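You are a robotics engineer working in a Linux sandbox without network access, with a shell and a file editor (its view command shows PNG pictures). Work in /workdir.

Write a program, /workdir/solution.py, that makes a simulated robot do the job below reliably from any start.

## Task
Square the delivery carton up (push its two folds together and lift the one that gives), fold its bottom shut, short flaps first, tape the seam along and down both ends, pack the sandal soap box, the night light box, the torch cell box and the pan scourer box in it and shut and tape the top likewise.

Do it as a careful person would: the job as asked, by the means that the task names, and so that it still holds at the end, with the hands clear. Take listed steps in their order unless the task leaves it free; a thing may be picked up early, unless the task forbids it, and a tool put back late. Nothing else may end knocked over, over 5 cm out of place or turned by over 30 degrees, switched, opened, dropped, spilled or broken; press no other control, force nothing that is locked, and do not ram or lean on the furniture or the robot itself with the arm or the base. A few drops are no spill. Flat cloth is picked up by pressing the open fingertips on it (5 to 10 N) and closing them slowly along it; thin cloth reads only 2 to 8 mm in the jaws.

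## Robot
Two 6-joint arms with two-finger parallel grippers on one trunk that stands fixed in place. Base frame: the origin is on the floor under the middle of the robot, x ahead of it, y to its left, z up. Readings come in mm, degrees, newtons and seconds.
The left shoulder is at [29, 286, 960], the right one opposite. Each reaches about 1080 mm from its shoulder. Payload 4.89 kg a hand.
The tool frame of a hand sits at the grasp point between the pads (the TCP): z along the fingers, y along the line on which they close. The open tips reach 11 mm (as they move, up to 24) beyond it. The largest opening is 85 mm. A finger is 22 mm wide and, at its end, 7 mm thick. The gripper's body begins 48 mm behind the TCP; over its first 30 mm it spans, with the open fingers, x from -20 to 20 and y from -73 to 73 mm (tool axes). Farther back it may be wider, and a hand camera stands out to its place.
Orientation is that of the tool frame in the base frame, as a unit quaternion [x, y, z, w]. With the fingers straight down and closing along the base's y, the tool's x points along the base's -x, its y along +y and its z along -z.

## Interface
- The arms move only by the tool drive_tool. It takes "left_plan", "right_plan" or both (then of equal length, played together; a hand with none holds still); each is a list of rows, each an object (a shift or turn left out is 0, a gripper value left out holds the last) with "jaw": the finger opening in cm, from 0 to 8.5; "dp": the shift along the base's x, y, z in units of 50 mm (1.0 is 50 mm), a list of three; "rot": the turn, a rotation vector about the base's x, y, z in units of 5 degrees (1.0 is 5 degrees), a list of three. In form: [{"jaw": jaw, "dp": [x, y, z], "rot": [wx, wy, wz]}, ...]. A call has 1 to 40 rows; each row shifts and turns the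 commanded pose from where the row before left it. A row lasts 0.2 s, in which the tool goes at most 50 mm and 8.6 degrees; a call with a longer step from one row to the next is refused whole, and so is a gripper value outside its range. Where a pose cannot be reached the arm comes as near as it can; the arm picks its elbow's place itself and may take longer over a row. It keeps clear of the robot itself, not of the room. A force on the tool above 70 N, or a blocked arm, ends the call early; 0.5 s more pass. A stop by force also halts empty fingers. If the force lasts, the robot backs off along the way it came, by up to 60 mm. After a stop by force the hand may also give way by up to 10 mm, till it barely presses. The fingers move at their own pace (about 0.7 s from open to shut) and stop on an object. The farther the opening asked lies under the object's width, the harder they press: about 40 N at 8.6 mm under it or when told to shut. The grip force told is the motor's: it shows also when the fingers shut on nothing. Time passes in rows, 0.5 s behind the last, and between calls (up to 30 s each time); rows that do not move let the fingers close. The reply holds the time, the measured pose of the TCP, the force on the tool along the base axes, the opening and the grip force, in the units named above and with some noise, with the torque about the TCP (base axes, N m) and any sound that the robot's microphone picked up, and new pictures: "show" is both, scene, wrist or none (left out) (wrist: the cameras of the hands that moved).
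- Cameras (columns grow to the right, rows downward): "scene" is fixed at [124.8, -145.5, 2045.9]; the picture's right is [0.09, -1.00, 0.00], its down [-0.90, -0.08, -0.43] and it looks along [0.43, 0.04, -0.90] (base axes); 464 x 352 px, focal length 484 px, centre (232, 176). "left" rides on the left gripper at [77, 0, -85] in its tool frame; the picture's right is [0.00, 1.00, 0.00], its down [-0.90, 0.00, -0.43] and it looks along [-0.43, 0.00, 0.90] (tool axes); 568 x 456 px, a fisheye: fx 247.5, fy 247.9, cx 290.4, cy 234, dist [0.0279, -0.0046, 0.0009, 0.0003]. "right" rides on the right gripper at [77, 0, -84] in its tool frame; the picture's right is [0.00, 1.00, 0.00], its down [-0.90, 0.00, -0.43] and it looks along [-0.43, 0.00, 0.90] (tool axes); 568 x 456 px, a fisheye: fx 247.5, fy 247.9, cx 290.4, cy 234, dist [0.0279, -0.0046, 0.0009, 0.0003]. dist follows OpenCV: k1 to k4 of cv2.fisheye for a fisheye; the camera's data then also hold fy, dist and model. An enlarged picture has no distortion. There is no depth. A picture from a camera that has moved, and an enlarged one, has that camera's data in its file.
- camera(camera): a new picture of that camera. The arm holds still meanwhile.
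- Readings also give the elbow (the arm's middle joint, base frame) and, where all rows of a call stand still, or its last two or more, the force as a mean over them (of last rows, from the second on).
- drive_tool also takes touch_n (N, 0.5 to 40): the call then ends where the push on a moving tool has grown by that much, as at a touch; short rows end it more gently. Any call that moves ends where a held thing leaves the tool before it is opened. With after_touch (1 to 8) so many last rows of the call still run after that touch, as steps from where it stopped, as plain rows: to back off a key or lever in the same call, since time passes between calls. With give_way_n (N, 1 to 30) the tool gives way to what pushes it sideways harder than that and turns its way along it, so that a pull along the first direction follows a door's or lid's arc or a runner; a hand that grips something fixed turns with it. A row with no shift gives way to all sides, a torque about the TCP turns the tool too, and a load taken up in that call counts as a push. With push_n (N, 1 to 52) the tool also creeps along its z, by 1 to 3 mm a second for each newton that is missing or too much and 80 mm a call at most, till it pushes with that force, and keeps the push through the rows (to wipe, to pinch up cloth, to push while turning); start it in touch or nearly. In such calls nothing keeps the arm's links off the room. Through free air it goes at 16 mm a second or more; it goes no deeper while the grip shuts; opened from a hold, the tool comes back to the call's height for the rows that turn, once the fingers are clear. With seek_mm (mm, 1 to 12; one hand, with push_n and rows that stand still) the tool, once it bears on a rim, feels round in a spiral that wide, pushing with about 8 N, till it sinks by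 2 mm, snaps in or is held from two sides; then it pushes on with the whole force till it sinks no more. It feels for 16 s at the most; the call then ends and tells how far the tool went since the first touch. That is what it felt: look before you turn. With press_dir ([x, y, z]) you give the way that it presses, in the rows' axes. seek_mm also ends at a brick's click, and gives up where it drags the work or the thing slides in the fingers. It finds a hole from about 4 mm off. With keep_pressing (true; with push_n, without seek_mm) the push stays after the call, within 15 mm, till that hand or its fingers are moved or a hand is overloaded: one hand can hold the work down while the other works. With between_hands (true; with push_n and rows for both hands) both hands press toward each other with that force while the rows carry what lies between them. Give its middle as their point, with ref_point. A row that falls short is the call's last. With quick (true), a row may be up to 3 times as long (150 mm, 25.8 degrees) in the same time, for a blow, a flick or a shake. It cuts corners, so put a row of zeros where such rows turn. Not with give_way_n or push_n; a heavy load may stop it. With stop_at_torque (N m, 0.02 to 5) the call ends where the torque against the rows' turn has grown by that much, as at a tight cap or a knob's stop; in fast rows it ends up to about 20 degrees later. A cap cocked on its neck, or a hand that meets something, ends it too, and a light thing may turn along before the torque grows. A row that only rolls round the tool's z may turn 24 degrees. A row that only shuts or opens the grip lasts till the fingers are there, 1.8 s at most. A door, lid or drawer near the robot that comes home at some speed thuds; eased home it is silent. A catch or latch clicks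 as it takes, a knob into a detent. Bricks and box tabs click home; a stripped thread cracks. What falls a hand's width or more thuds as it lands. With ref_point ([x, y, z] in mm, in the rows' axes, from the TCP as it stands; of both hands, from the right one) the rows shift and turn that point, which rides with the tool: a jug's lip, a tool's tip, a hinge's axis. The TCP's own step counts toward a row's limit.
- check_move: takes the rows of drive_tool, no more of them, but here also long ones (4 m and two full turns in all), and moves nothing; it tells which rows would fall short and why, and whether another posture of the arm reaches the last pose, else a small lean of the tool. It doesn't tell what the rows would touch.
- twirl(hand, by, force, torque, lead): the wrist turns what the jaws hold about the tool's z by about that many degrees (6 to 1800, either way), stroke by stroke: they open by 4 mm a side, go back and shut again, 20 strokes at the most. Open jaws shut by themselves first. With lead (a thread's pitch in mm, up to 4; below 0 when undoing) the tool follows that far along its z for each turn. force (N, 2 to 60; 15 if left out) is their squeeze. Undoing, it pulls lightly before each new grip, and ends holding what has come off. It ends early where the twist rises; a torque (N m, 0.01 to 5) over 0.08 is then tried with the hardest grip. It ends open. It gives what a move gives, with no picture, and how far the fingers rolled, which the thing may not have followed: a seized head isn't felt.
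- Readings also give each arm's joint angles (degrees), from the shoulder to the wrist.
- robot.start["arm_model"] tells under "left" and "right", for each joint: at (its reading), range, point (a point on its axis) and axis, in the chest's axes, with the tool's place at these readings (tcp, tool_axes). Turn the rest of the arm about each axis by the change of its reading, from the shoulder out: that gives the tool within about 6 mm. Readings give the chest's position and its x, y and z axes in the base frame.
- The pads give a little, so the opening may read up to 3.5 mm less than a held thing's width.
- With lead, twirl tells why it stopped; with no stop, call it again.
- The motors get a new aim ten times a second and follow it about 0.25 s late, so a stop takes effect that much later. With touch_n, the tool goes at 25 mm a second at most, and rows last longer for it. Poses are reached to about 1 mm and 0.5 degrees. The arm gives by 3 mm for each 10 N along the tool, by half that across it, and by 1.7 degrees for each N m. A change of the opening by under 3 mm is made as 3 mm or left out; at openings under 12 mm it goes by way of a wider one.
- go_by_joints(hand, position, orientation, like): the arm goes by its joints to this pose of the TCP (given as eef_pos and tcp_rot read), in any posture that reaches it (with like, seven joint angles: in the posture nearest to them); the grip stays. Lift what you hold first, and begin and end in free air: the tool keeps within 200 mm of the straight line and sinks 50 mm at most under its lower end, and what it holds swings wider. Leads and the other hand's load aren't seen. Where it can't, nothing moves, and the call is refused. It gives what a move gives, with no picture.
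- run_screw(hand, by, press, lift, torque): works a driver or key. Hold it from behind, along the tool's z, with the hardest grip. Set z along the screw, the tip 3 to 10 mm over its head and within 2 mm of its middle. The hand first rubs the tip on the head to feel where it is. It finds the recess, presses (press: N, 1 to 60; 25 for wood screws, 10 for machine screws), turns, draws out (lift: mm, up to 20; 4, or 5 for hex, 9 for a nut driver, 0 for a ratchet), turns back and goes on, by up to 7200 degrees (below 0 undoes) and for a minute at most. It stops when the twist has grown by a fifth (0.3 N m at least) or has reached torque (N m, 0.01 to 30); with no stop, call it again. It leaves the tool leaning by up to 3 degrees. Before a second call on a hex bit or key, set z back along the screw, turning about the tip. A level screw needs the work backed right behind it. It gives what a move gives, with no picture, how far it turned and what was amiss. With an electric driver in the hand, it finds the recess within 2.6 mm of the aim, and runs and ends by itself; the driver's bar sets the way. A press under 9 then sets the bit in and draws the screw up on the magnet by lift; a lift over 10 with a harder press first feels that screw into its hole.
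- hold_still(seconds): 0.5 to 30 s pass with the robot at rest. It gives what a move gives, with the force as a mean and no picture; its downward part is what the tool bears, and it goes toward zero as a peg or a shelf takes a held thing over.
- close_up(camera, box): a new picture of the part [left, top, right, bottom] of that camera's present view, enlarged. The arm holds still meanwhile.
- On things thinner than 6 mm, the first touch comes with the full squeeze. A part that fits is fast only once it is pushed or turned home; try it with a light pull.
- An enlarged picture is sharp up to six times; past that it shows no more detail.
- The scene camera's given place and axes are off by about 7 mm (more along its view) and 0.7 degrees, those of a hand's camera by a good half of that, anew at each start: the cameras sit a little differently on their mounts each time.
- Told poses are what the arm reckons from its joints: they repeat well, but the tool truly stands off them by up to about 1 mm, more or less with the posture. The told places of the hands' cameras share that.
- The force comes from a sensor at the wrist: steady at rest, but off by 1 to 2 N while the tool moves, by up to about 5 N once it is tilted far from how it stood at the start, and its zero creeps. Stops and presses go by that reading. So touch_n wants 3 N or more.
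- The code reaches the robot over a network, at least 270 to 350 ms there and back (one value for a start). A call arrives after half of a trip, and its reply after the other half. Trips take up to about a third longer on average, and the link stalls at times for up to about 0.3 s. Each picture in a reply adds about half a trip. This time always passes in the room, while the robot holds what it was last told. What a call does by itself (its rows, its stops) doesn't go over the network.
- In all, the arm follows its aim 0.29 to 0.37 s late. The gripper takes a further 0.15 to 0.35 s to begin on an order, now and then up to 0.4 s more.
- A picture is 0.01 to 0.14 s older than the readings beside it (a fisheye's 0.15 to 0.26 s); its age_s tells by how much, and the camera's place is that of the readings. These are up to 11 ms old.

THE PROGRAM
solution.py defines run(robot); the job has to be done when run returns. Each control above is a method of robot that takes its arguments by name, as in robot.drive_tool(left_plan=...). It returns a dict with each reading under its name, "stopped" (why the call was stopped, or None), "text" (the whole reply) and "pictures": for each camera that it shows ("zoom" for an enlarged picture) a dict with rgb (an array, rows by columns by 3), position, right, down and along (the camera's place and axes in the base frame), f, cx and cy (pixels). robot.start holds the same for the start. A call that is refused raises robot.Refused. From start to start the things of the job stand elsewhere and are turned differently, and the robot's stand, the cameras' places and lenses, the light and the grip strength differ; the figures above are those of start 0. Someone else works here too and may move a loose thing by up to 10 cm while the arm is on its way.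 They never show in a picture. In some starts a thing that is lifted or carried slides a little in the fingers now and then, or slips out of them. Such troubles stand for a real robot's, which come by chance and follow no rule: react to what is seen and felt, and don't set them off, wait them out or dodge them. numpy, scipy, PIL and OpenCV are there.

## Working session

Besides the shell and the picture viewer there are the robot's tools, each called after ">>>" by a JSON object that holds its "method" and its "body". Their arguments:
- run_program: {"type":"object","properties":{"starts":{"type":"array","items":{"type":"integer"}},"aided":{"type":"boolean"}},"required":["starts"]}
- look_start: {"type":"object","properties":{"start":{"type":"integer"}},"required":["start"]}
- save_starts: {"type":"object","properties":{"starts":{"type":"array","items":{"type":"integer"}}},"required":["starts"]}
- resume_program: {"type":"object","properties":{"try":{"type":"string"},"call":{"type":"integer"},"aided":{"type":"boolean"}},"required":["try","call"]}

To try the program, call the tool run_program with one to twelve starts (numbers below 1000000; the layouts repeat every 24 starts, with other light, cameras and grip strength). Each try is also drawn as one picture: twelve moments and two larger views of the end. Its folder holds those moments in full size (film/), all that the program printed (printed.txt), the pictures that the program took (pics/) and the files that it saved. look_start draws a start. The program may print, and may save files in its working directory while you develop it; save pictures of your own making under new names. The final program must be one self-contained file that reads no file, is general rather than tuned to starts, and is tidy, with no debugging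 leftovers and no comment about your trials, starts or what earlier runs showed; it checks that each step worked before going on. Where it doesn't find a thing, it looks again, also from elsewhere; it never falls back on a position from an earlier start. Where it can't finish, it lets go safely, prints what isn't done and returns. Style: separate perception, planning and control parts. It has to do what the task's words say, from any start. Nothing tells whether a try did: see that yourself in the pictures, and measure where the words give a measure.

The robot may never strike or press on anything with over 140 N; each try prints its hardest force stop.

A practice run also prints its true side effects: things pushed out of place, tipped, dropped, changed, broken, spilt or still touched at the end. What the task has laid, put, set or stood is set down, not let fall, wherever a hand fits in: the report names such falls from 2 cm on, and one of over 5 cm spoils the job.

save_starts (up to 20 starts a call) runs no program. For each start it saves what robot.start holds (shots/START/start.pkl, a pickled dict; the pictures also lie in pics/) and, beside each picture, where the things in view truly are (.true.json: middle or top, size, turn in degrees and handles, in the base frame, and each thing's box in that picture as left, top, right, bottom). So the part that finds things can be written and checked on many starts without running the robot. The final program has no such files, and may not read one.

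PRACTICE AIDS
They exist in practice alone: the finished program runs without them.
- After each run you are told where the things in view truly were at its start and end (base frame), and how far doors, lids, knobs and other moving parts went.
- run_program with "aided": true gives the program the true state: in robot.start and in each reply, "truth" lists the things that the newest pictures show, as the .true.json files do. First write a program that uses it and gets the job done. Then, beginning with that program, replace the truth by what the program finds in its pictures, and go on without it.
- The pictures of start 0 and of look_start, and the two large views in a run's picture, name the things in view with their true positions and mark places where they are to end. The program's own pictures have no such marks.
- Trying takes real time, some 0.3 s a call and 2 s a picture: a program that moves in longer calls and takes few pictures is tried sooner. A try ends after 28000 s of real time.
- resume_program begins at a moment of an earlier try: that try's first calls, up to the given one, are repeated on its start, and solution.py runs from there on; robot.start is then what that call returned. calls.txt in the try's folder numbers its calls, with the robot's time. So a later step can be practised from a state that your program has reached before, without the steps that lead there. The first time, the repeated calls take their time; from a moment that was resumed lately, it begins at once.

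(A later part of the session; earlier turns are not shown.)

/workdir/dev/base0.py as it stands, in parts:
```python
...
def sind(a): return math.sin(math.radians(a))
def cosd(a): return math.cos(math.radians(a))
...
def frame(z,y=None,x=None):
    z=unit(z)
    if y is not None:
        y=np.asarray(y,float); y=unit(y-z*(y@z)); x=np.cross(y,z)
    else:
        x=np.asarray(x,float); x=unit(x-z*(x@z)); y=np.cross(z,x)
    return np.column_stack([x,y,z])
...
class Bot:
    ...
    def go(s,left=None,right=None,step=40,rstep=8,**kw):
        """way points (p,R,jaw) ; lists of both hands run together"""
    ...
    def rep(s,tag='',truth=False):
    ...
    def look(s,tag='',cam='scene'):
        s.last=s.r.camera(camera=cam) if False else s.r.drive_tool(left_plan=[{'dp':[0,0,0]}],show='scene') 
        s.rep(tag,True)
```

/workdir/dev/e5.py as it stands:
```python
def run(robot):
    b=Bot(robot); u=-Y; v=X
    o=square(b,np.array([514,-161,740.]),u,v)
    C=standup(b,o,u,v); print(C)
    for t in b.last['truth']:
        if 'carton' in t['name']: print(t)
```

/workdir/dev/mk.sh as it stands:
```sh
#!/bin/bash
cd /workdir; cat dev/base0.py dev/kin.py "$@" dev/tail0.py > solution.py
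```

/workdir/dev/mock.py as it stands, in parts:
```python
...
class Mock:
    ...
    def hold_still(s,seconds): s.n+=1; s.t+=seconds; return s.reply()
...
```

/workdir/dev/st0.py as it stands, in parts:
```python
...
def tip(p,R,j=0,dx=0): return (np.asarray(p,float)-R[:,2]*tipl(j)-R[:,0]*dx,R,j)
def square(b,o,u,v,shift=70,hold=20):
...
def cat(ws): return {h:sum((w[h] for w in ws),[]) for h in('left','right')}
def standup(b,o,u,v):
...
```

View /workdir/tmp/m.png

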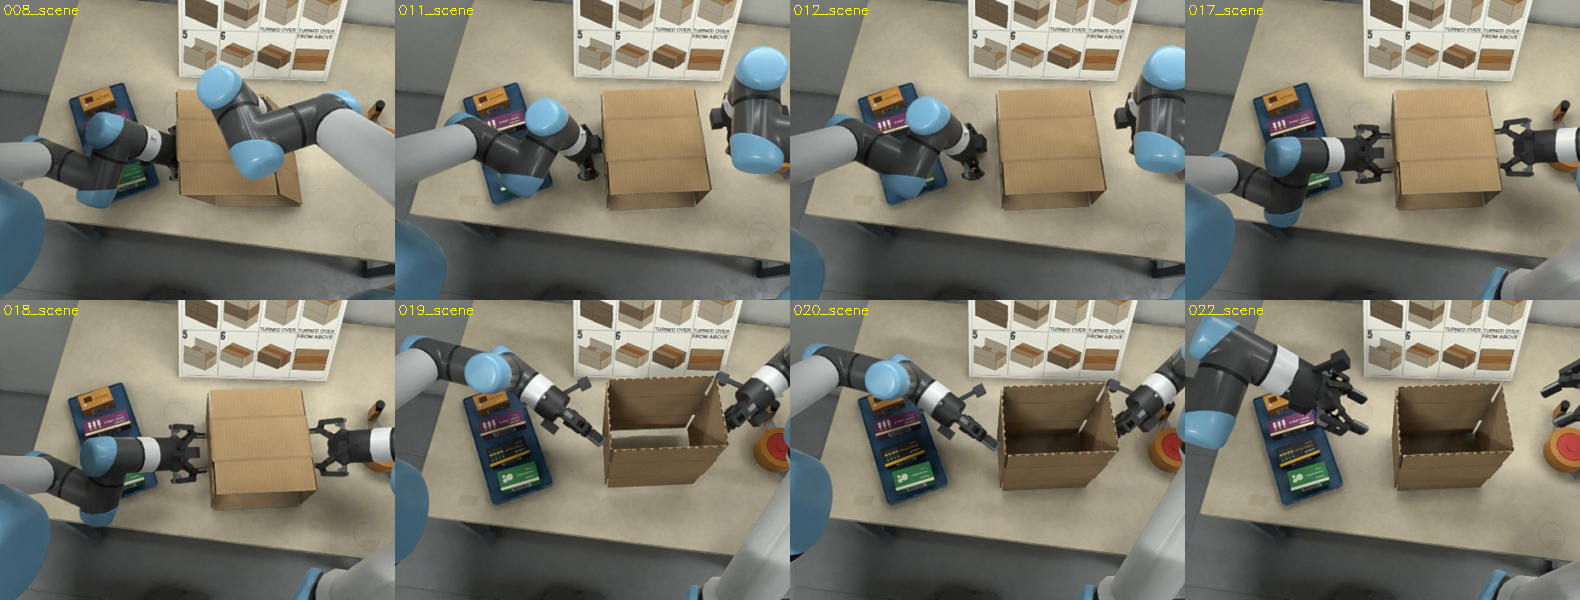

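```bash
cd /workdir
cat > dev/st1.py <<'EOF'
def flap_pose(H,n,phi,r,lean,j=0):
    e=Z*cosd(phi)+n*sind(phi); o=-n*cosd(phi)+Z*sind(phi)
    R=frame(-Z*cosd(lean)+n*sind(lean),x=-n)
    return tip(H+r*e+(1.7+11*abs(R[:,0]@o))*o,R,j)
def roll_to(b,h,p,az):
    """tool down, camera to azimuth az, by the way that keeps the wrist roll in range"""
    q6=b.last[h+'_joint angles'][6]; x=b.cmd[h][1][:,0]; a0=math.degrees(math.atan2(x[1],x[0]))
    d=(az-a0+180)%360-180; s=1 if h=='left' else -1
    if abs(q6+s*d)>175: d-=360*np.sign(d)
    p0=b.cmd[h][0]
    return [(p0+(p-p0)*t,frame(-Z,x=[cosd(a0+d*t),sind(a0+d*t),0])) for t in(.33,.67,1)]
def azim(v): return math.degrees(math.atan2(v[1],v[0]))
def fold_pair(b,top,nl,half,phi,lean,r,hold):
    """nl: inward direction of the left hand's flap"""
    def at(f,dz=0,out=0):
        return {h:[(lambda w:(w[0]+Z*dz-n*out,w[1],w[2]))(flap_pose(top-n*half,n,f,r,lean))] for h,n in(('left',nl),('right',-nl))}
    a=at(0,70,15)
    b.go(**{h:roll_to(b,h,a[h][0][0]-n*40,azim(-n)) for h,n in(('left',nl),('right',-nl))})
    b.go(**cat([a,at(0,0,10)])); b.rep('ready')
    b.go(**cat([at(f) for f in np.arange(0,60.1,5)]),step=8); b.rep('60')
    b.go(**cat([at(f) for f in np.linspace(65,phi,8)]),step=8,show='scene'); b.rep('folded',True)
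    b.r.hold_still(seconds=hold); b.look('held')
    b.go(**cat([at(f) for f in np.linspace(phi,20,8)]+[at(20,60,20)]),step=20,show='scene'); b.rep('free',True)
EOF
cat > dev/e6.py <<'EOF'
def run(robot):
    b=Bot(robot); u=-Y; v=X; o=np.array([516.5,-241,0])
    fold_pair(b,o+Z*913,u,112,132,12,52,20)
    robot.hold_still(seconds=10); b.look('wait')
    b.go(left=[(o+v*110+Z*1070-u*60,None)],right=[(o-v*110+Z*1070+u*60,None)])
    fold_pair(b,o+Z*917,-v,76.5,92,28,45,20)
    robot.hold_still(seconds=10); b.look('wait')
EOF
cat > dev/e6m.py <<'EOF'
_r6=run
def run(robot):
    b=Bot(robot); u=-Y; v=X
    o=square(b,np.array([514,-161,740.]),u,v); C=standup(b,o,u,v); robot.start=b.last; _r6(robot)
EOF
dev/mk.sh dev/st0.py dev/st1.py dev/e6.py dev/e6m.py; python3 dev/mock.py 1 | tail -n +18
```

```text
 19 gap230 low160 l[34,22,76,98,90,-56] q5min43 r[-18,-6,108,102,90,-108] q5min62 
 20 gap206 low160 l[34,24,86,117,80,-55] q5min80 r[-18,-3,116,109,79,-109] q5min79 
 21 gap76 low160 l[39,32,78,117,81,-51] q5min80 r[-10,-1,118,115,78,-100] q5min78 
 22 gap57 low160 l[39,35,82,124,81,-51] q5min81 r[-10,4,123,125,78,-100] q5min78 
 24 gap70 low160 l[39,35,82,124,81,-51] q5min81 
 25 gap57 low160 l[35,23,78,108,80,-55] q5min80 r[-17,-6,109,100,79,-107] q5min78 
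 27 gap186 low160 l[35,23,78,108,80,-55] q5min80 
 28 gap152 low160 l[34,43,44,94,80,-55] q5min80 r[-11,-22,119,94,78,-101] q5min78 
 29 gap134 low160 l[38,63,4,67,90,-82] q5min82 r[8,-22,121,98,90,8] q5min81  NOIK-left NOIK-left NOIK-left NOIK-left
 30 gap155 low160 l[38,63,4,67,90,-82] q5min90 r[10,-22,143,149,95,9] q5min91  NOIK-left NOIK-left NOIK-left NOIK-left
 31 gap135 low160 l[38,63,4,67,90,-82] q5min90 r[9,-10,140,157,94,8] q5min94  NOIK-left NOIK-left NOIK-left NOIK-left
 32 gap134 low160 l[38,63,4,67,90,-82] q5min90 r[8,-6,140,162,94,7] q5min94  NOIK-left NOIK-left NOIK-left NOIK-left
 34 gap136 low160 l[38,63,4,67,90,-82] q5min90  NOIK-left
 35 gap134 low160 l[38,63,4,67,90,-82] q5min90 r[10,-26,136,137,95,9] q5min94  NOIK-left NOIK-left NOIK-left NOIK-left
 37 gap173 low160 l[38,63,4,67,90,-82] q5min90  NOIK-left
```

```bash
cd /workdir && ls dev runs && cat dev/base0.py
```

```text
dev:
base0.py
cam.py
e1.py
e2.py
e3.py
e4.py
e5.py
e6.py
e6m.py
gun0.py
kin.py
last.sh
mk.sh
mock.py
mont.py
st0.py
st1.py
tail0.py

runs:
002_start1
004_start1
005_start1
006_start1
007_start1
008_start1
009_start1
010_start1
011_start1
012_start1
013_start1
import math, json, pickle
import numpy as np, cv2
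from scipy.spatial.transform import Rotation as Rot
np.set_printoptions(precision=1,suppress=True,linewidth=200)
X,Y,Z=np.eye(3)
def unit(v):
    v=np.asarray(v,float); return v/np.linalg.norm(v)
def sind(a): return math.sin(math.radians(a))
def cosd(a): return math.cos(math.radians(a))
def turn(axis,deg): return Rot.from_rotvec(unit(axis)*math.radians(deg)).as_matrix()
def frame(z,y=None,x=None):
    z=unit(z)
    if y is not None:
        y=np.asarray(y,float); y=unit(y-z*(y@z)); x=np.cross(y,z)
    else:
        x=np.asarray(x,float); x=unit(x-z*(x@z)); y=np.cross(z,x)
    return np.column_stack([x,y,z])
class Done(Exception): pass
class Bot:
    def __init__(s,robot):
        s.r=robot; s.last=robot.start; s.cmd={}; s.T={}
        s.sync()
    def sync(s,hands=('left','right')):
        for h in hands: s.cmd[h]=s.pose(h)
    def pose(s,h):
        return np.array(s.last[h+'_eef_pos'],float), Rot.from_quat(s.last[h+'_tcp_rot']).as_matrix()
    def F(s,h): return np.array(s.last[h+'_ft_force'])
    def go(s,left=None,right=None,step=40,rstep=8,**kw):
        """way points (p,R,jaw) ; lists of both hands run together"""
        W={h:w for h,w in (('left',left),('right',right)) if w}
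        n=max(len(w) for w in W.values()); pl={h:[] for h in W}
        for i in range(n):
            seg={};k=1
            for h,w in W.items():
                p,R=s.cmd[h]; wp=w[i] if i<len(w) else (None,None)
                q=p if wp[0] is None else np.asarray(wp[0],float); Q=R if wp[1] is None else wp[1]
                rv=np.degrees(Rot.from_matrix(Q@R.T).as_rotvec())
                k=max(k,math.ceil(np.linalg.norm(q-p)/step-1e-6),math.ceil(np.linalg.norm(rv)/rstep-1e-6))
                seg[h]=(q-p,rv,wp[2] if len(wp)>2 else None); s.cmd[h]=(q,Q)
            for h,(d,rv,j) in seg.items():
                row={'dp':[float(v) for v in d/k/50],'rot':[float(v) for v in rv/k/5]}
                if j is not None: row['jaw']=j/10
                pl[h]+=[row]*k
        n=len(next(iter(pl.values())))
        for i in range(0,n,40):
            s.last=s.r.drive_tool(**{h+'_plan':v[i:i+40] for h,v in pl.items()},**kw)
            if s.last['stopped']:
                print('STOP',s.last['stopped'][:75]); s.sync(); break
        for h in W:
            p,R=s.pose(h)
            if np.linalg.norm(p-s.cmd[h][0])>20 or Rot.from_matrix(R@s.cmd[h][1].T).magnitude()>0.15:
                print('DEVIATION',h,s.last['text']); raise Done
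        for t in s.last.get('truth') or []: s.T[t['name'].replace('delivery carton ','')]=t
        return s.last
    def rep(s,tag='',truth=False):
        o=f"{tag} t={s.last['time_s']}"
        for h in ('left','right'):
            p,R=s.pose(h); e=np.degrees(Rot.from_matrix(R@s.cmd[h][1].T).magnitude())
            o+=f" | {h[0]} {np.round(p).astype(int).tolist()} F{s.F(h).tolist()} w{s.last[h+'_width']:.0f}".replace(', ',',')
        extra=[k for k in s.last if not k.startswith(('left','right','chest','stopped')) and k not in('stopped','text','time_s','truth','pictures')]
        for k in extra: o+=f' {k}={s.last[k]}'
        print(o)
        if truth:
            o='    '
            for t in s.last.get('truth') or []:
                n=t['name']
                if n=='delivery carton': o+=f"C{t['centre']} yaw{t['yaw']} tilt{t['tilt']} "
                elif 'now' in t and abs(t['now'])>0.6 and not n.endswith(('back wall',)): o+=''.join(w[0] for w in n.split()[2:])+f"={t['now']:.0f} "
            print(o)
    def look(s,tag='',cam='scene'):
        s.last=s.r.camera(camera=cam) if False else s.r.drive_tool(left_plan=[{'dp':[0,0,0]}],show='scene') 
        s.rep(tag,True)
```

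```bash
cd /workdir && cat dev/kin.py dev/st0.py dev/st1.py dev/e6.py dev/e6m.py dev/gun0.py dev/mk.sh dev/tail0.py
```

```text
class Arm:
    """Kinematics of one arm from the robot's own model."""
    def __init__(s,m,chest,axes):
        k=[i for i in range(7) if np.linalg.norm(m['axis'][i])>0.5]; s.k=k
        A=np.array(axes,float).T; c=np.array(chest,float)
        s.q0=np.array(m['at'])[k]; s.lim=np.array(m['range'])[k]
        s.pt=np.array(m['point'])[k]@A.T+c; s.ax=np.array([unit(a) for a in np.array(m['axis'])[k]@A.T])
        s.tcp=A@np.array(m['tcp'])+c; s.R0=Rot.from_matrix(A@np.array(m['tool_axes']).T).as_matrix()
        s.K=[np.array([[0,-a[2],a[1]],[a[2],0,-a[0]],[-a[1],a[0],0]]) for a in s.ax]; s.K2=[K@K for K in s.K]
    def fk(s,q):
        R=np.eye(3); t=np.zeros(3); P=[];A=[]
        for i,a in enumerate(np.radians(q-s.q0)):
            P.append(R@s.pt[i]+t); A.append(R@s.ax[i])
            Ri=np.eye(3)+math.sin(a)*s.K[i]+(1-math.cos(a))*s.K2[i]
            R=R@Ri; t=P[-1]-R@s.pt[i]
        return R@s.tcp+t,R@s.R0,np.array(P),np.array(A)
    def ik(s,p,R,q):
        q=np.array(q,float)
        for _ in range(25):
            p1,R1,P,A=s.fk(q)
            e=np.r_[(p-p1)/300,Rot.from_matrix(R@R1.T).as_rotvec()]
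            if np.abs(e).max()<5e-4: return q
            J=np.vstack([np.cross(A,p1-P).T/300,A.T])
            d=J.T@np.linalg.solve(J@J.T+1e-4*np.eye(6),e)
            q+=np.degrees(d*min(1,0.5/np.abs(d).max()))
        return None
    def follow(s,q,poses,step=40,rstep=10):
        p,R=s.fk(np.array(q,float))[:2]; out=[]
        for w in poses:
            rv=Rot.from_matrix(w[1]@R.T).as_rotvec()
            n=max(1,math.ceil(np.linalg.norm(w[0]-p)/step),math.ceil(np.degrees(np.linalg.norm(rv))/rstep))
            for i in range(1,n+1):
                q=s.ik(p+(w[0]-p)*i/n,Rot.from_rotvec(rv*i/n).as_matrix()@R,q)
                if q is None: return out,False
                out.append(q)
            p,R=np.array(w[0],float),w[1]
        return out,True
def arms(start):
    return {h:Arm(start['arm_model'][h],start['chest position'],start['chest axes']) for h in('left','right')}
def tipl(j): return float(np.interp(j,[0,20,40,52,60,70,85],[24,23.5,21.7,20,18.5,16,11]))
def tip(p,R,j=0,dx=0): return (np.asarray(p,float)-R[:,2]*tipl(j)-R[:,0]*dx,R,j)
def square(b,o,u,v,shift=70,hold=20):
    P=lambda a,c,h: o+a*u+c*v+h*Z
    def Lpose(t,a):
        R=frame(u*sind(t)-Z*cosd(t),x=-u); return tip(P(a,0,1.5+22*sind(t)),R,60,-11)
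    def Rpose(t,a,h,d):
        R=frame(u*sind(t)-Z*cosd(t),x=u); return tip(P(a,0,h)+R[:,2]*d,R,60,-11)
    RR=frame(-Z,x=u)
    b.go(left=[(P(-125,0,150),frame(-Z,x=-u),60)],right=[(P(290,0,150),RR,60)])
    b.go(left=[Lpose(0,-114)],right=[(P(290,0,20),RR)])
    b.go(right=[(b.cmd['right'][0]-u*40,RR)],touch_n=6)
    a0=(b.cmd['right'][0]-o)@u-11
    b.go(right=[Rpose(0,a0-2,16,8),Rpose(0,a0-22,36,8)],step=3);b.rep('lift')
    st={'m':0}
    def pose(th):
        sh=min(shift,max(st['m'],150*(1-cosd(th)))); st['m']=sh; al=-114+sh
        return Lpose(np.clip((th-40)*0.7,0,48),al),Rpose(np.clip((th-50)*0.5,0,30),al+220+150*cosd(th)+5*sind(th),150*sind(th)+6,12)
    def sweep(a,c,**kw):
        w=[pose(t) for t in np.linspace(a,c,max(2,int(abs(c-a)/4)))]
        b.go(left=[x[0] for x in w],right=[x[1] for x in w],step=15,rstep=4,**kw); b.rep(f'th{c}',True)
    sweep(25,116,show='scene'); sweep(116,122,show='scene')
    b.r.hold_still(seconds=hold)
    sweep(122,68,show='scene')
    b.go(left=[(b.cmd['left'][0]-u*25+Z*10,None)],right=[(b.cmd['right'][0]+u*20,None)],show='scene'); b.rep('free',True)
    return P(shift,0,0)
def clamp(C,u,d,gap,tau=40,j=70):
    out={}
    for h,s in(('left',-1),('right',1)):
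        R=frame(-s*u*cosd(tau)-d*sind(tau),x=d); out[h]=[tip(C+s*u*gap,R,j,11)]
    return out
def cat(ws): return {h:sum((w[h] for w in ws),[]) for h in('left','right')}
def standup(b,o,u,v):
    d=lambda a: Z*cosd(a+25)+v*sind(a+25)
    C=o+Z*77+u*10
    b.go(left=[(b.cmd['left'][0]-u*30+Z*150,None)],right=[(b.cmd['right'][0]+u*20+Z*40,None)])
    mid={'left':[(C-u*170+Z*120,frame(-Z,x=v))],'right':[(C+u*170+Z*120,frame(-Z,x=v))]}
    b.go(left=[(C-u*170+Z*120,frame(-Z,x=-v))],right=[(C+u*170+Z*120,frame(-Z,x=-v))])
    b.go(**cat([clamp(C+Z*60,u,d(-45),150),clamp(C,u,d(-45),140)]))
    b.go(**clamp(C,u,d(-45),114),step=5,show='scene'); b.rep('near',True)
    b.go(**clamp(C,u,d(-45),108),step=2,show='scene'); b.rep('squeeze',True)
    b.go(**cat([clamp(C+Z*80,u,d(-45),108)]+[clamp(C+Z*80,u,d(a),108) for a in range(-40,46,5)]),step=15,show='scene'); b.rep('turned',True)
    C=C+Z*(126.5-77)
    b.go(**clamp(C,u,d(45),108),step=5,show='scene'); b.rep('down',True)
    b.go(**clamp(C,u,d(45),130),step=4)
    b.go(**clamp(C+Z*170,u,d(-10),170),show='scene'); b.rep('free',True)
    return C
def flap_pose(H,n,phi,r,lean,j=0):
    e=Z*cosd(phi)+n*sind(phi); o=-n*cosd(phi)+Z*sind(phi)
    R=frame(-Z*cosd(lean)+n*sind(lean),x=-n)
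    return tip(H+r*e+(1.7+11*abs(R[:,0]@o))*o,R,j)
def roll_to(b,h,p,az):
    """tool down, camera to azimuth az, by the way that keeps the wrist roll in range"""
    q6=b.last[h+'_joint angles'][6]; x=b.cmd[h][1][:,0]; a0=math.degrees(math.atan2(x[1],x[0]))
    d=(az-a0+180)%360-180; s=1 if h=='left' else -1
    if abs(q6+s*d)>175: d-=360*np.sign(d)
    p0=b.cmd[h][0]
    return [(p0+(p-p0)*t,frame(-Z,x=[cosd(a0+d*t),sind(a0+d*t),0])) for t in(.33,.67,1)]
def azim(v): return math.degrees(math.atan2(v[1],v[0]))
def fold_pair(b,top,nl,half,phi,lean,r,hold):
    """nl: inward direction of the left hand's flap"""
    def at(f,dz=0,out=0):
        return {h:[(lambda w:(w[0]+Z*dz-n*out,w[1],w[2]))(flap_pose(top-n*half,n,f,r,lean))] for h,n in(('left',nl),('right',-nl))}
    a=at(0,70,15)
    b.go(**{h:roll_to(b,h,a[h][0][0]-n*40,azim(-n)) for h,n in(('left',nl),('right',-nl))})
    b.go(**cat([a,at(0,0,10)])); b.rep('ready')
    b.go(**cat([at(f) for f in np.arange(0,60.1,5)]),step=8); b.rep('60')
    b.go(**cat([at(f) for f in np.linspace(65,phi,8)]),step=8,show='scene'); b.rep('folded',True)
    b.r.hold_still(seconds=hold); b.look('held')
    b.go(**cat([at(f) for f in np.linspace(phi,20,8)]+[at(20,60,20)]),step=20,show='scene'); b.rep('free',True)
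def run(robot):
    b=Bot(robot); u=-Y; v=X; o=np.array([516.5,-241,0])
    fold_pair(b,o+Z*913,u,112,132,12,52,20)
    robot.hold_still(seconds=10); b.look('wait')
    b.go(left=[(o+v*110+Z*1070-u*60,None)],right=[(o-v*110+Z*1070+u*60,None)])
    fold_pair(b,o+Z*917,-v,76.5,92,28,45,20)
    robot.hold_still(seconds=10); b.look('wait')
_r6=run
def run(robot):
    b=Bot(robot); u=-Y; v=X
    o=square(b,np.array([514,-161,740.]),u,v); C=standup(b,o,u,v); robot.start=b.last; _r6(robot)
S=math.sqrt(.5)
GRIP_P=np.array([40,0,3.]); GRIP_R=frame([S,0,-S],x=[S,0,S]); ROLLER=np.array([234,-35,-1.5])
def gunpose(c,m,lean):
    """roller centre c, travel direction m, lean (deg, handle ahead)"""
    gx=-Z*cosd(lean)-m*sind(lean); gz=np.cross(Z,m); G=np.column_stack([gx,np.cross(gz,gx),gz])
    return c+G@(GRIP_P-ROLLER),G@GRIP_R
#!/bin/bash
cd /workdir; cat dev/base0.py dev/kin.py "$@" dev/tail0.py > solution.py
_run=run
_log=None
def print(*a):
    global _log
    if _log is None: _log=open('log.txt','w')
    _log.write(' '.join(str(x) for x in a)+'\n'); _log.flush()
def run(robot):
    try: _run(robot)
    except Done: print('ABORTED')
```

```bash
cd /workdir && cat dev/mock.py dev/e5.py dev/e3.py; cat shots/1/pics/000_scene.true.json
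```

```text
import sys,os
exec(open('/workdir/dev/base0.py').read()); exec(open('/workdir/dev/kin.py').read())
def spheres(arm,q,w):
    p,R,P,A=arm.fk(q); out=[]
    def cap(a,b,r,n):
        for t in np.linspace(0,1,n): out.append(np.r_[a+(b-a)*t,r])
    cap(P[1],P[2]-A[2]*((P[2]-P[1])@A[2]),60,8)
    cap(P[2],P[3],48,9); cap(P[3],P[4],45,4); cap(P[4],p-R[:,2]*242,42,4)
    cap(p-R[:,2]*270,p-R[:,2]*125,40,6)
    T=lambda x,y,z,r: out.append(np.r_[p+R@[x,y,z],r])
    for s in(-1,1):
        T(0,s*(w/2+3),8,10);T(0,s*(w/2+5),-10,11);T(0,s*(w/2+15),-32,15);T(0,s*(42+w/7),-65,19)
    T(0,0,-75,25);T(80,0,-98,19);T(55,0,-112,10);T(-38,0,-100,20)
    return np.array(out)
class Mock:
    class Refused(Exception): pass
    def __init__(s,st,verbose=True):
        s.start=st; s.A=arms(st); s.q={h:s.A[h].q0.copy() for h in s.A}; s.w={h:85. for h in s.A}; s.n=0; s.t=0
        s.c={h:(np.array(st[h+'_eef_pos'],float),Rot.from_quat(st[h+'_tcp_rot']).as_matrix()) for h in s.A}; s.verbose=verbose
    def reply(s):
        d={'stopped':None,'text':'','time_s':round(s.t,1),'pictures':{},'truth':[]}
        for h in s.A:
            d[h+'_eef_pos']=list(s.c[h][0]); d[h+'_tcp_rot']=list(Rot.from_matrix(s.c[h][1]).as_quat()); d[h+'_ft_force']=[0,0,0]; d[h+'_moment']=[0,0,0]; d[h+'_width']=s.w[h]
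            d[h+'_joint angles']=list(np.insert(s.q[h],2,0))
        return d
    def drive_tool(s,left_plan=None,right_plan=None,**kw):
        pl={h:v for h,v in(('left',left_plan),('right',right_plan)) if v}; s.n+=1
        Q={h:[] for h in pl}; gap=1e9; low=1e9; bad=''
        for i in range(len(next(iter(pl.values())))):
            for h,v in pl.items():
                r=v[i]; p,R=s.c[h]; p=p+np.array(r.get('dp',[0,0,0]))*50; R=Rot.from_rotvec(np.radians(np.array(r.get('rot',[0,0,0]))*5.)).as_matrix()@R
                s.c[h]=(p,R); s.w[h]=r.get('jaw',s.w[h]/10)*10
                q=s.A[h].ik(p,R,s.q[h])
                if q is None: bad+=f' NOIK-{h}'; q=s.q[h]
                if ((q<s.A[h].lim[:,0])|(q>s.A[h].lim[:,1])).any() and 'LIM' not in bad: bad+=f' LIM-{h}'
                s.q[h]=q; Q[h].append(q)
            a,b=[spheres(s.A[h],s.q[h],s.w[h]) for h in('left','right')]
            gap=min(gap,(np.linalg.norm(a[:,None,:3]-b[None,:,:3],axis=2)-a[:,None,3]-b[None,:,3]).min())
            low=min(low,min((x[:25+6,2]-x[:25+6,3]).min() for x in(a,b))-740); s.t+=.2
        s.t+=.9
        o=f'{s.n:3d} gap{gap:.0f} low{low:.0f}'
        for h,v in Q.items():
            v=np.array(v); o+=f" {h[0]}{np.round(v[-1]).astype(int).tolist()} q5min{np.abs(v[:,4]).min():.0f}"
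        if s.verbose or bad: print(o.replace(', ',','),bad[:40])
        return s.reply()
    def hold_still(s,seconds): s.n+=1; s.t+=seconds; return s.reply()
    def camera(s,**k): s.n+=1; return s.reply()
    close_up=camera
if __name__=='__main__':
    ns={}; exec(open('/workdir/solution.py').read(),ns); ns['print']=lambda *a:None
    ns['run'](Mock(pickle.load(open(f'/workdir/shots/{sys.argv[1]}/start.pkl','rb'))))
def run(robot):
    b=Bot(robot); u=-Y; v=X
    o=square(b,np.array([514,-161,740.]),u,v)
    C=standup(b,o,u,v); print(C)
    for t in b.last['truth']:
        if 'carton' in t['name']: print(t)
S=math.sqrt(.5)
GRIP_P=np.array([40,0,3.]); GRIP_R=frame([S,0,-S],x=[S,0,S]); ROLLER=np.array([234,-35,-1.5])
def gunpose(c,m,lean):
    """roller centre c, travel direction m, lean (deg, handle ahead)"""
    gx=-Z*cosd(lean)-m*sind(lean); gz=np.cross(Z,m); G=np.column_stack([gx,np.cross(gz,gx),gz])
    return c+G@(GRIP_P-ROLLER),G@GRIP_R
def run(robot):
    b=Bot(robot)
    G=turn(Z,25); g=np.array([412,-658,769.])
    p=g+G@GRIP_P; R=G@GRIP_R
    D=lambda az: frame(-Z,x=[cosd(az),sind(az),0])
    b.go(right=[(p+Z*200,D(100)),(p+Z*150,D(25),45),(p+Z*80,R)],left=[([514,-60,900],frame([0,-0.5,-0.87],x=-Y),85)])
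    b.go(right=[(p,R)],left=[([514,-90,775],None)],step=15); b.rep('at')
    b.go(left=[([514,-90,740],None)],touch_n=4); b.go(left=[(b.cmd['left'][0]-Z*4,None)])
    b.go(right=[(None,None,0)]*5,show='wrist'); b.rep('grip')
    b.go(right=[(p+Z*100,R)],step=15,show='wrist'); b.rep('lift')
    q=np.array([520,-520,1100.])
    b.go(right=[(q,R),(q,D(25)),(q,D(150)),(q,D(270))]); 
    m=-X
    b.go(right=[gunpose(np.array([600,-330,800.]),m,0)],show='wrist'); b.rep('ready')
    b.go(right=[gunpose(np.array([600,-330,750.]),m,0)],touch_n=4); b.rep('touch')
    c=b.cmd['right'][0]-gunpose(np.zeros(3),m,0)[0]; print(c)
    c=c-Z*2
    b.go(right=[gunpose(c,m,0)]); b.rep('press'); robot.camera(camera='left')
    for k in range(4):
        c=c+m*30
        b.go(right=[gunpose(c,m,0)],step=6); b.rep('roll'); print(b.last['right_moment'])
    robot.camera(camera='left'); robot.camera(camera='right')
    for a in (15,25,35,40):
        b.go(right=[gunpose(c,m,a)],rstep=2); b.rep(f'lean{a}'); print(b.last['right_moment'])
    for k in range(4):
        c=c+Z*3+m*2
        b.go(right=[gunpose(c,m,45+5*k)],step=6,rstep=2); b.rep('up'); print(b.last['right_moment'])
        robot.camera(camera='left')
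    c=c+Z*30+m*20
    b.go(right=[gunpose(c,m,60)],step=6,show='both'); b.rep('away');robot.camera(camera='left')
    print(b.last['truth'])
{"time_s": 0.0, "things": [{"name": "delivery carton", "centre": [514.0, -161.0, 742.0], "size": [220.0, 101.0, 4.0], "yaw": -90.0, "tilt": 0, "foot_top_z": [740.0, 743.0]}, {"name": "sandal soap box", "centre": [696.0, 161.0, 760.0], "size": [85.0, 52.0, 32.0], "yaw": 111.0, "tilt": 0, "foot_top_z": [744.0, 776.0], "box": [97, 101, 138, 139]}, {"name": "delivery carton inside", "top": [469.0, -161.0, 818.0], "size": [208.0, 138.0], "yaw": -90.0}, {"name": "night light box", "centre": [624.0, 129.0, 762.0], "size": [118.0, 42.0, 36.0], "yaw": 106.0, "tilt": 0, "foot_top_z": [744.0, 780.0], "box": [99, 128, 157, 166]}, {"name": "torch cell box", "centre": [547.0, 112.0, 758.0], "size": [104.0, 52.0, 28.0], "yaw": 110.0, "tilt": 0, "foot_top_z": [744.0, 772.0], "box": [108, 159, 162, 200]}, {"name": "pan scourer box", "centre": [476.0, 80.0, 763.0], "size": [95.0, 50.0, 38.0], "yaw": 105.0, "tilt": 0, "foot_top_z": [744.0, 782.0], "box": [123, 189, 174, 228]}, {"name": "picking tray", "centre": [586.0, 121.0, 747.0], "size": [160.0, 320.0, 14.0], "yaw": 108.0, "tilt": 0, "foot_top_z": [740.0, 754.0], "box": [84, 97, 188, 242]}, {"name": "delivery carton back top flap", "centre": [602.0, -311.0, 751.0], "handles": [[632.0, -311.0, 751.0]], "moves": "turns", "axis": [0.0, 1.0, 0.0], "pivot": [564.0, -311.0, 751.0], "now": 0.0, "shut_open": [90.0, 0.0], "box": [274, 133, 371, 167]}, {"name": "carton leaflet", "centre": [856.0, -277.0, 873.0], "size": [420.0, 193.0, 265.0], "yaw": -94.0, "tilt": 0, "foot_top_z": [740.0, 1005.0], "box": [209, 0, 389, 95]}, {"name": "delivery carton back wall", "centre": [514.0, -311.0, 751.0], "moves": "turns",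 "axis": [-1.0, 0.0, 0.0], "pivot": [513.0, -421.0, 749.0], "now": 178.0, "shut_open": [90.0, 0.0], "box": [275, 163, 380, 211]}, {"name": "delivery carton front top flap", "centre": [603.0, -161.0, 742.0], "handles": [[633.0, -161.0, 742.0]], "moves": "turns", "axis": [0.0, -1.0, 0.0], "pivot": [565.0, -161.0, 742.0], "now": 0.0, "shut_open": [90.0, 0.0], "box": [209, 138, 277, 169]}, {"name": "delivery carton left top flap", "centre": [599.0, -126.0, 748.0], "handles": [[629.0, -126.0, 748.0]], "moves": "turns", "axis": [0.0, 1.0, -0.03], "pivot": [561.0, -126.0, 748.0], "now": 0.0, "shut_open": [90.0, 0.0], "box": [209, 138, 274, 172]}, {"name": "delivery carton back bottom flap", "centre": [425.0, -311.0, 751.0], "handles": [[395.0, -346.0, 751.0]], "moves": "turns", "axis": [0.0, -1.0, 0.0], "pivot": [463.0, -311.0, 751.0], "now": 0.0, "shut_open": [90.0, 0.0], "box": [281, 206, 384, 245]}, {"name": "delivery carton left wall", "centre": [514.0, -126.0, 748.0], "moves": "turns", "axis": [-1.0, 0.0, 0.0], "pivot": [514.0, -201.0, 749.0], "now": 2.0, "shut_open": [90.0, 0.0], "box": [209, 169, 279, 213]}, {"name": "red tape gun", "centre": [490.0, -603.0, 769.0], "size": [307.0, 125.0, 58.0], "yaw": 25.0, "tilt": 0, "foot_top_z": [740.0, 798.0], "handles": [[412.0, -658.0, 769.0]], "box": [420, 117, 464, 212]}, {"name": "delivery carton front bottom flap", "centre": [425.0, -161.0, 742.0], "handles": [[395.0, -125.0, 742.0]], "moves": "turns", "axis": [0.0, 1.0, 0.0], "pivot": [463.0, -161.0, 742.0], "now": 0.0, "shut_open": [90.0, 0.0], "box": [213, 211, 313, 249]}]}
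```

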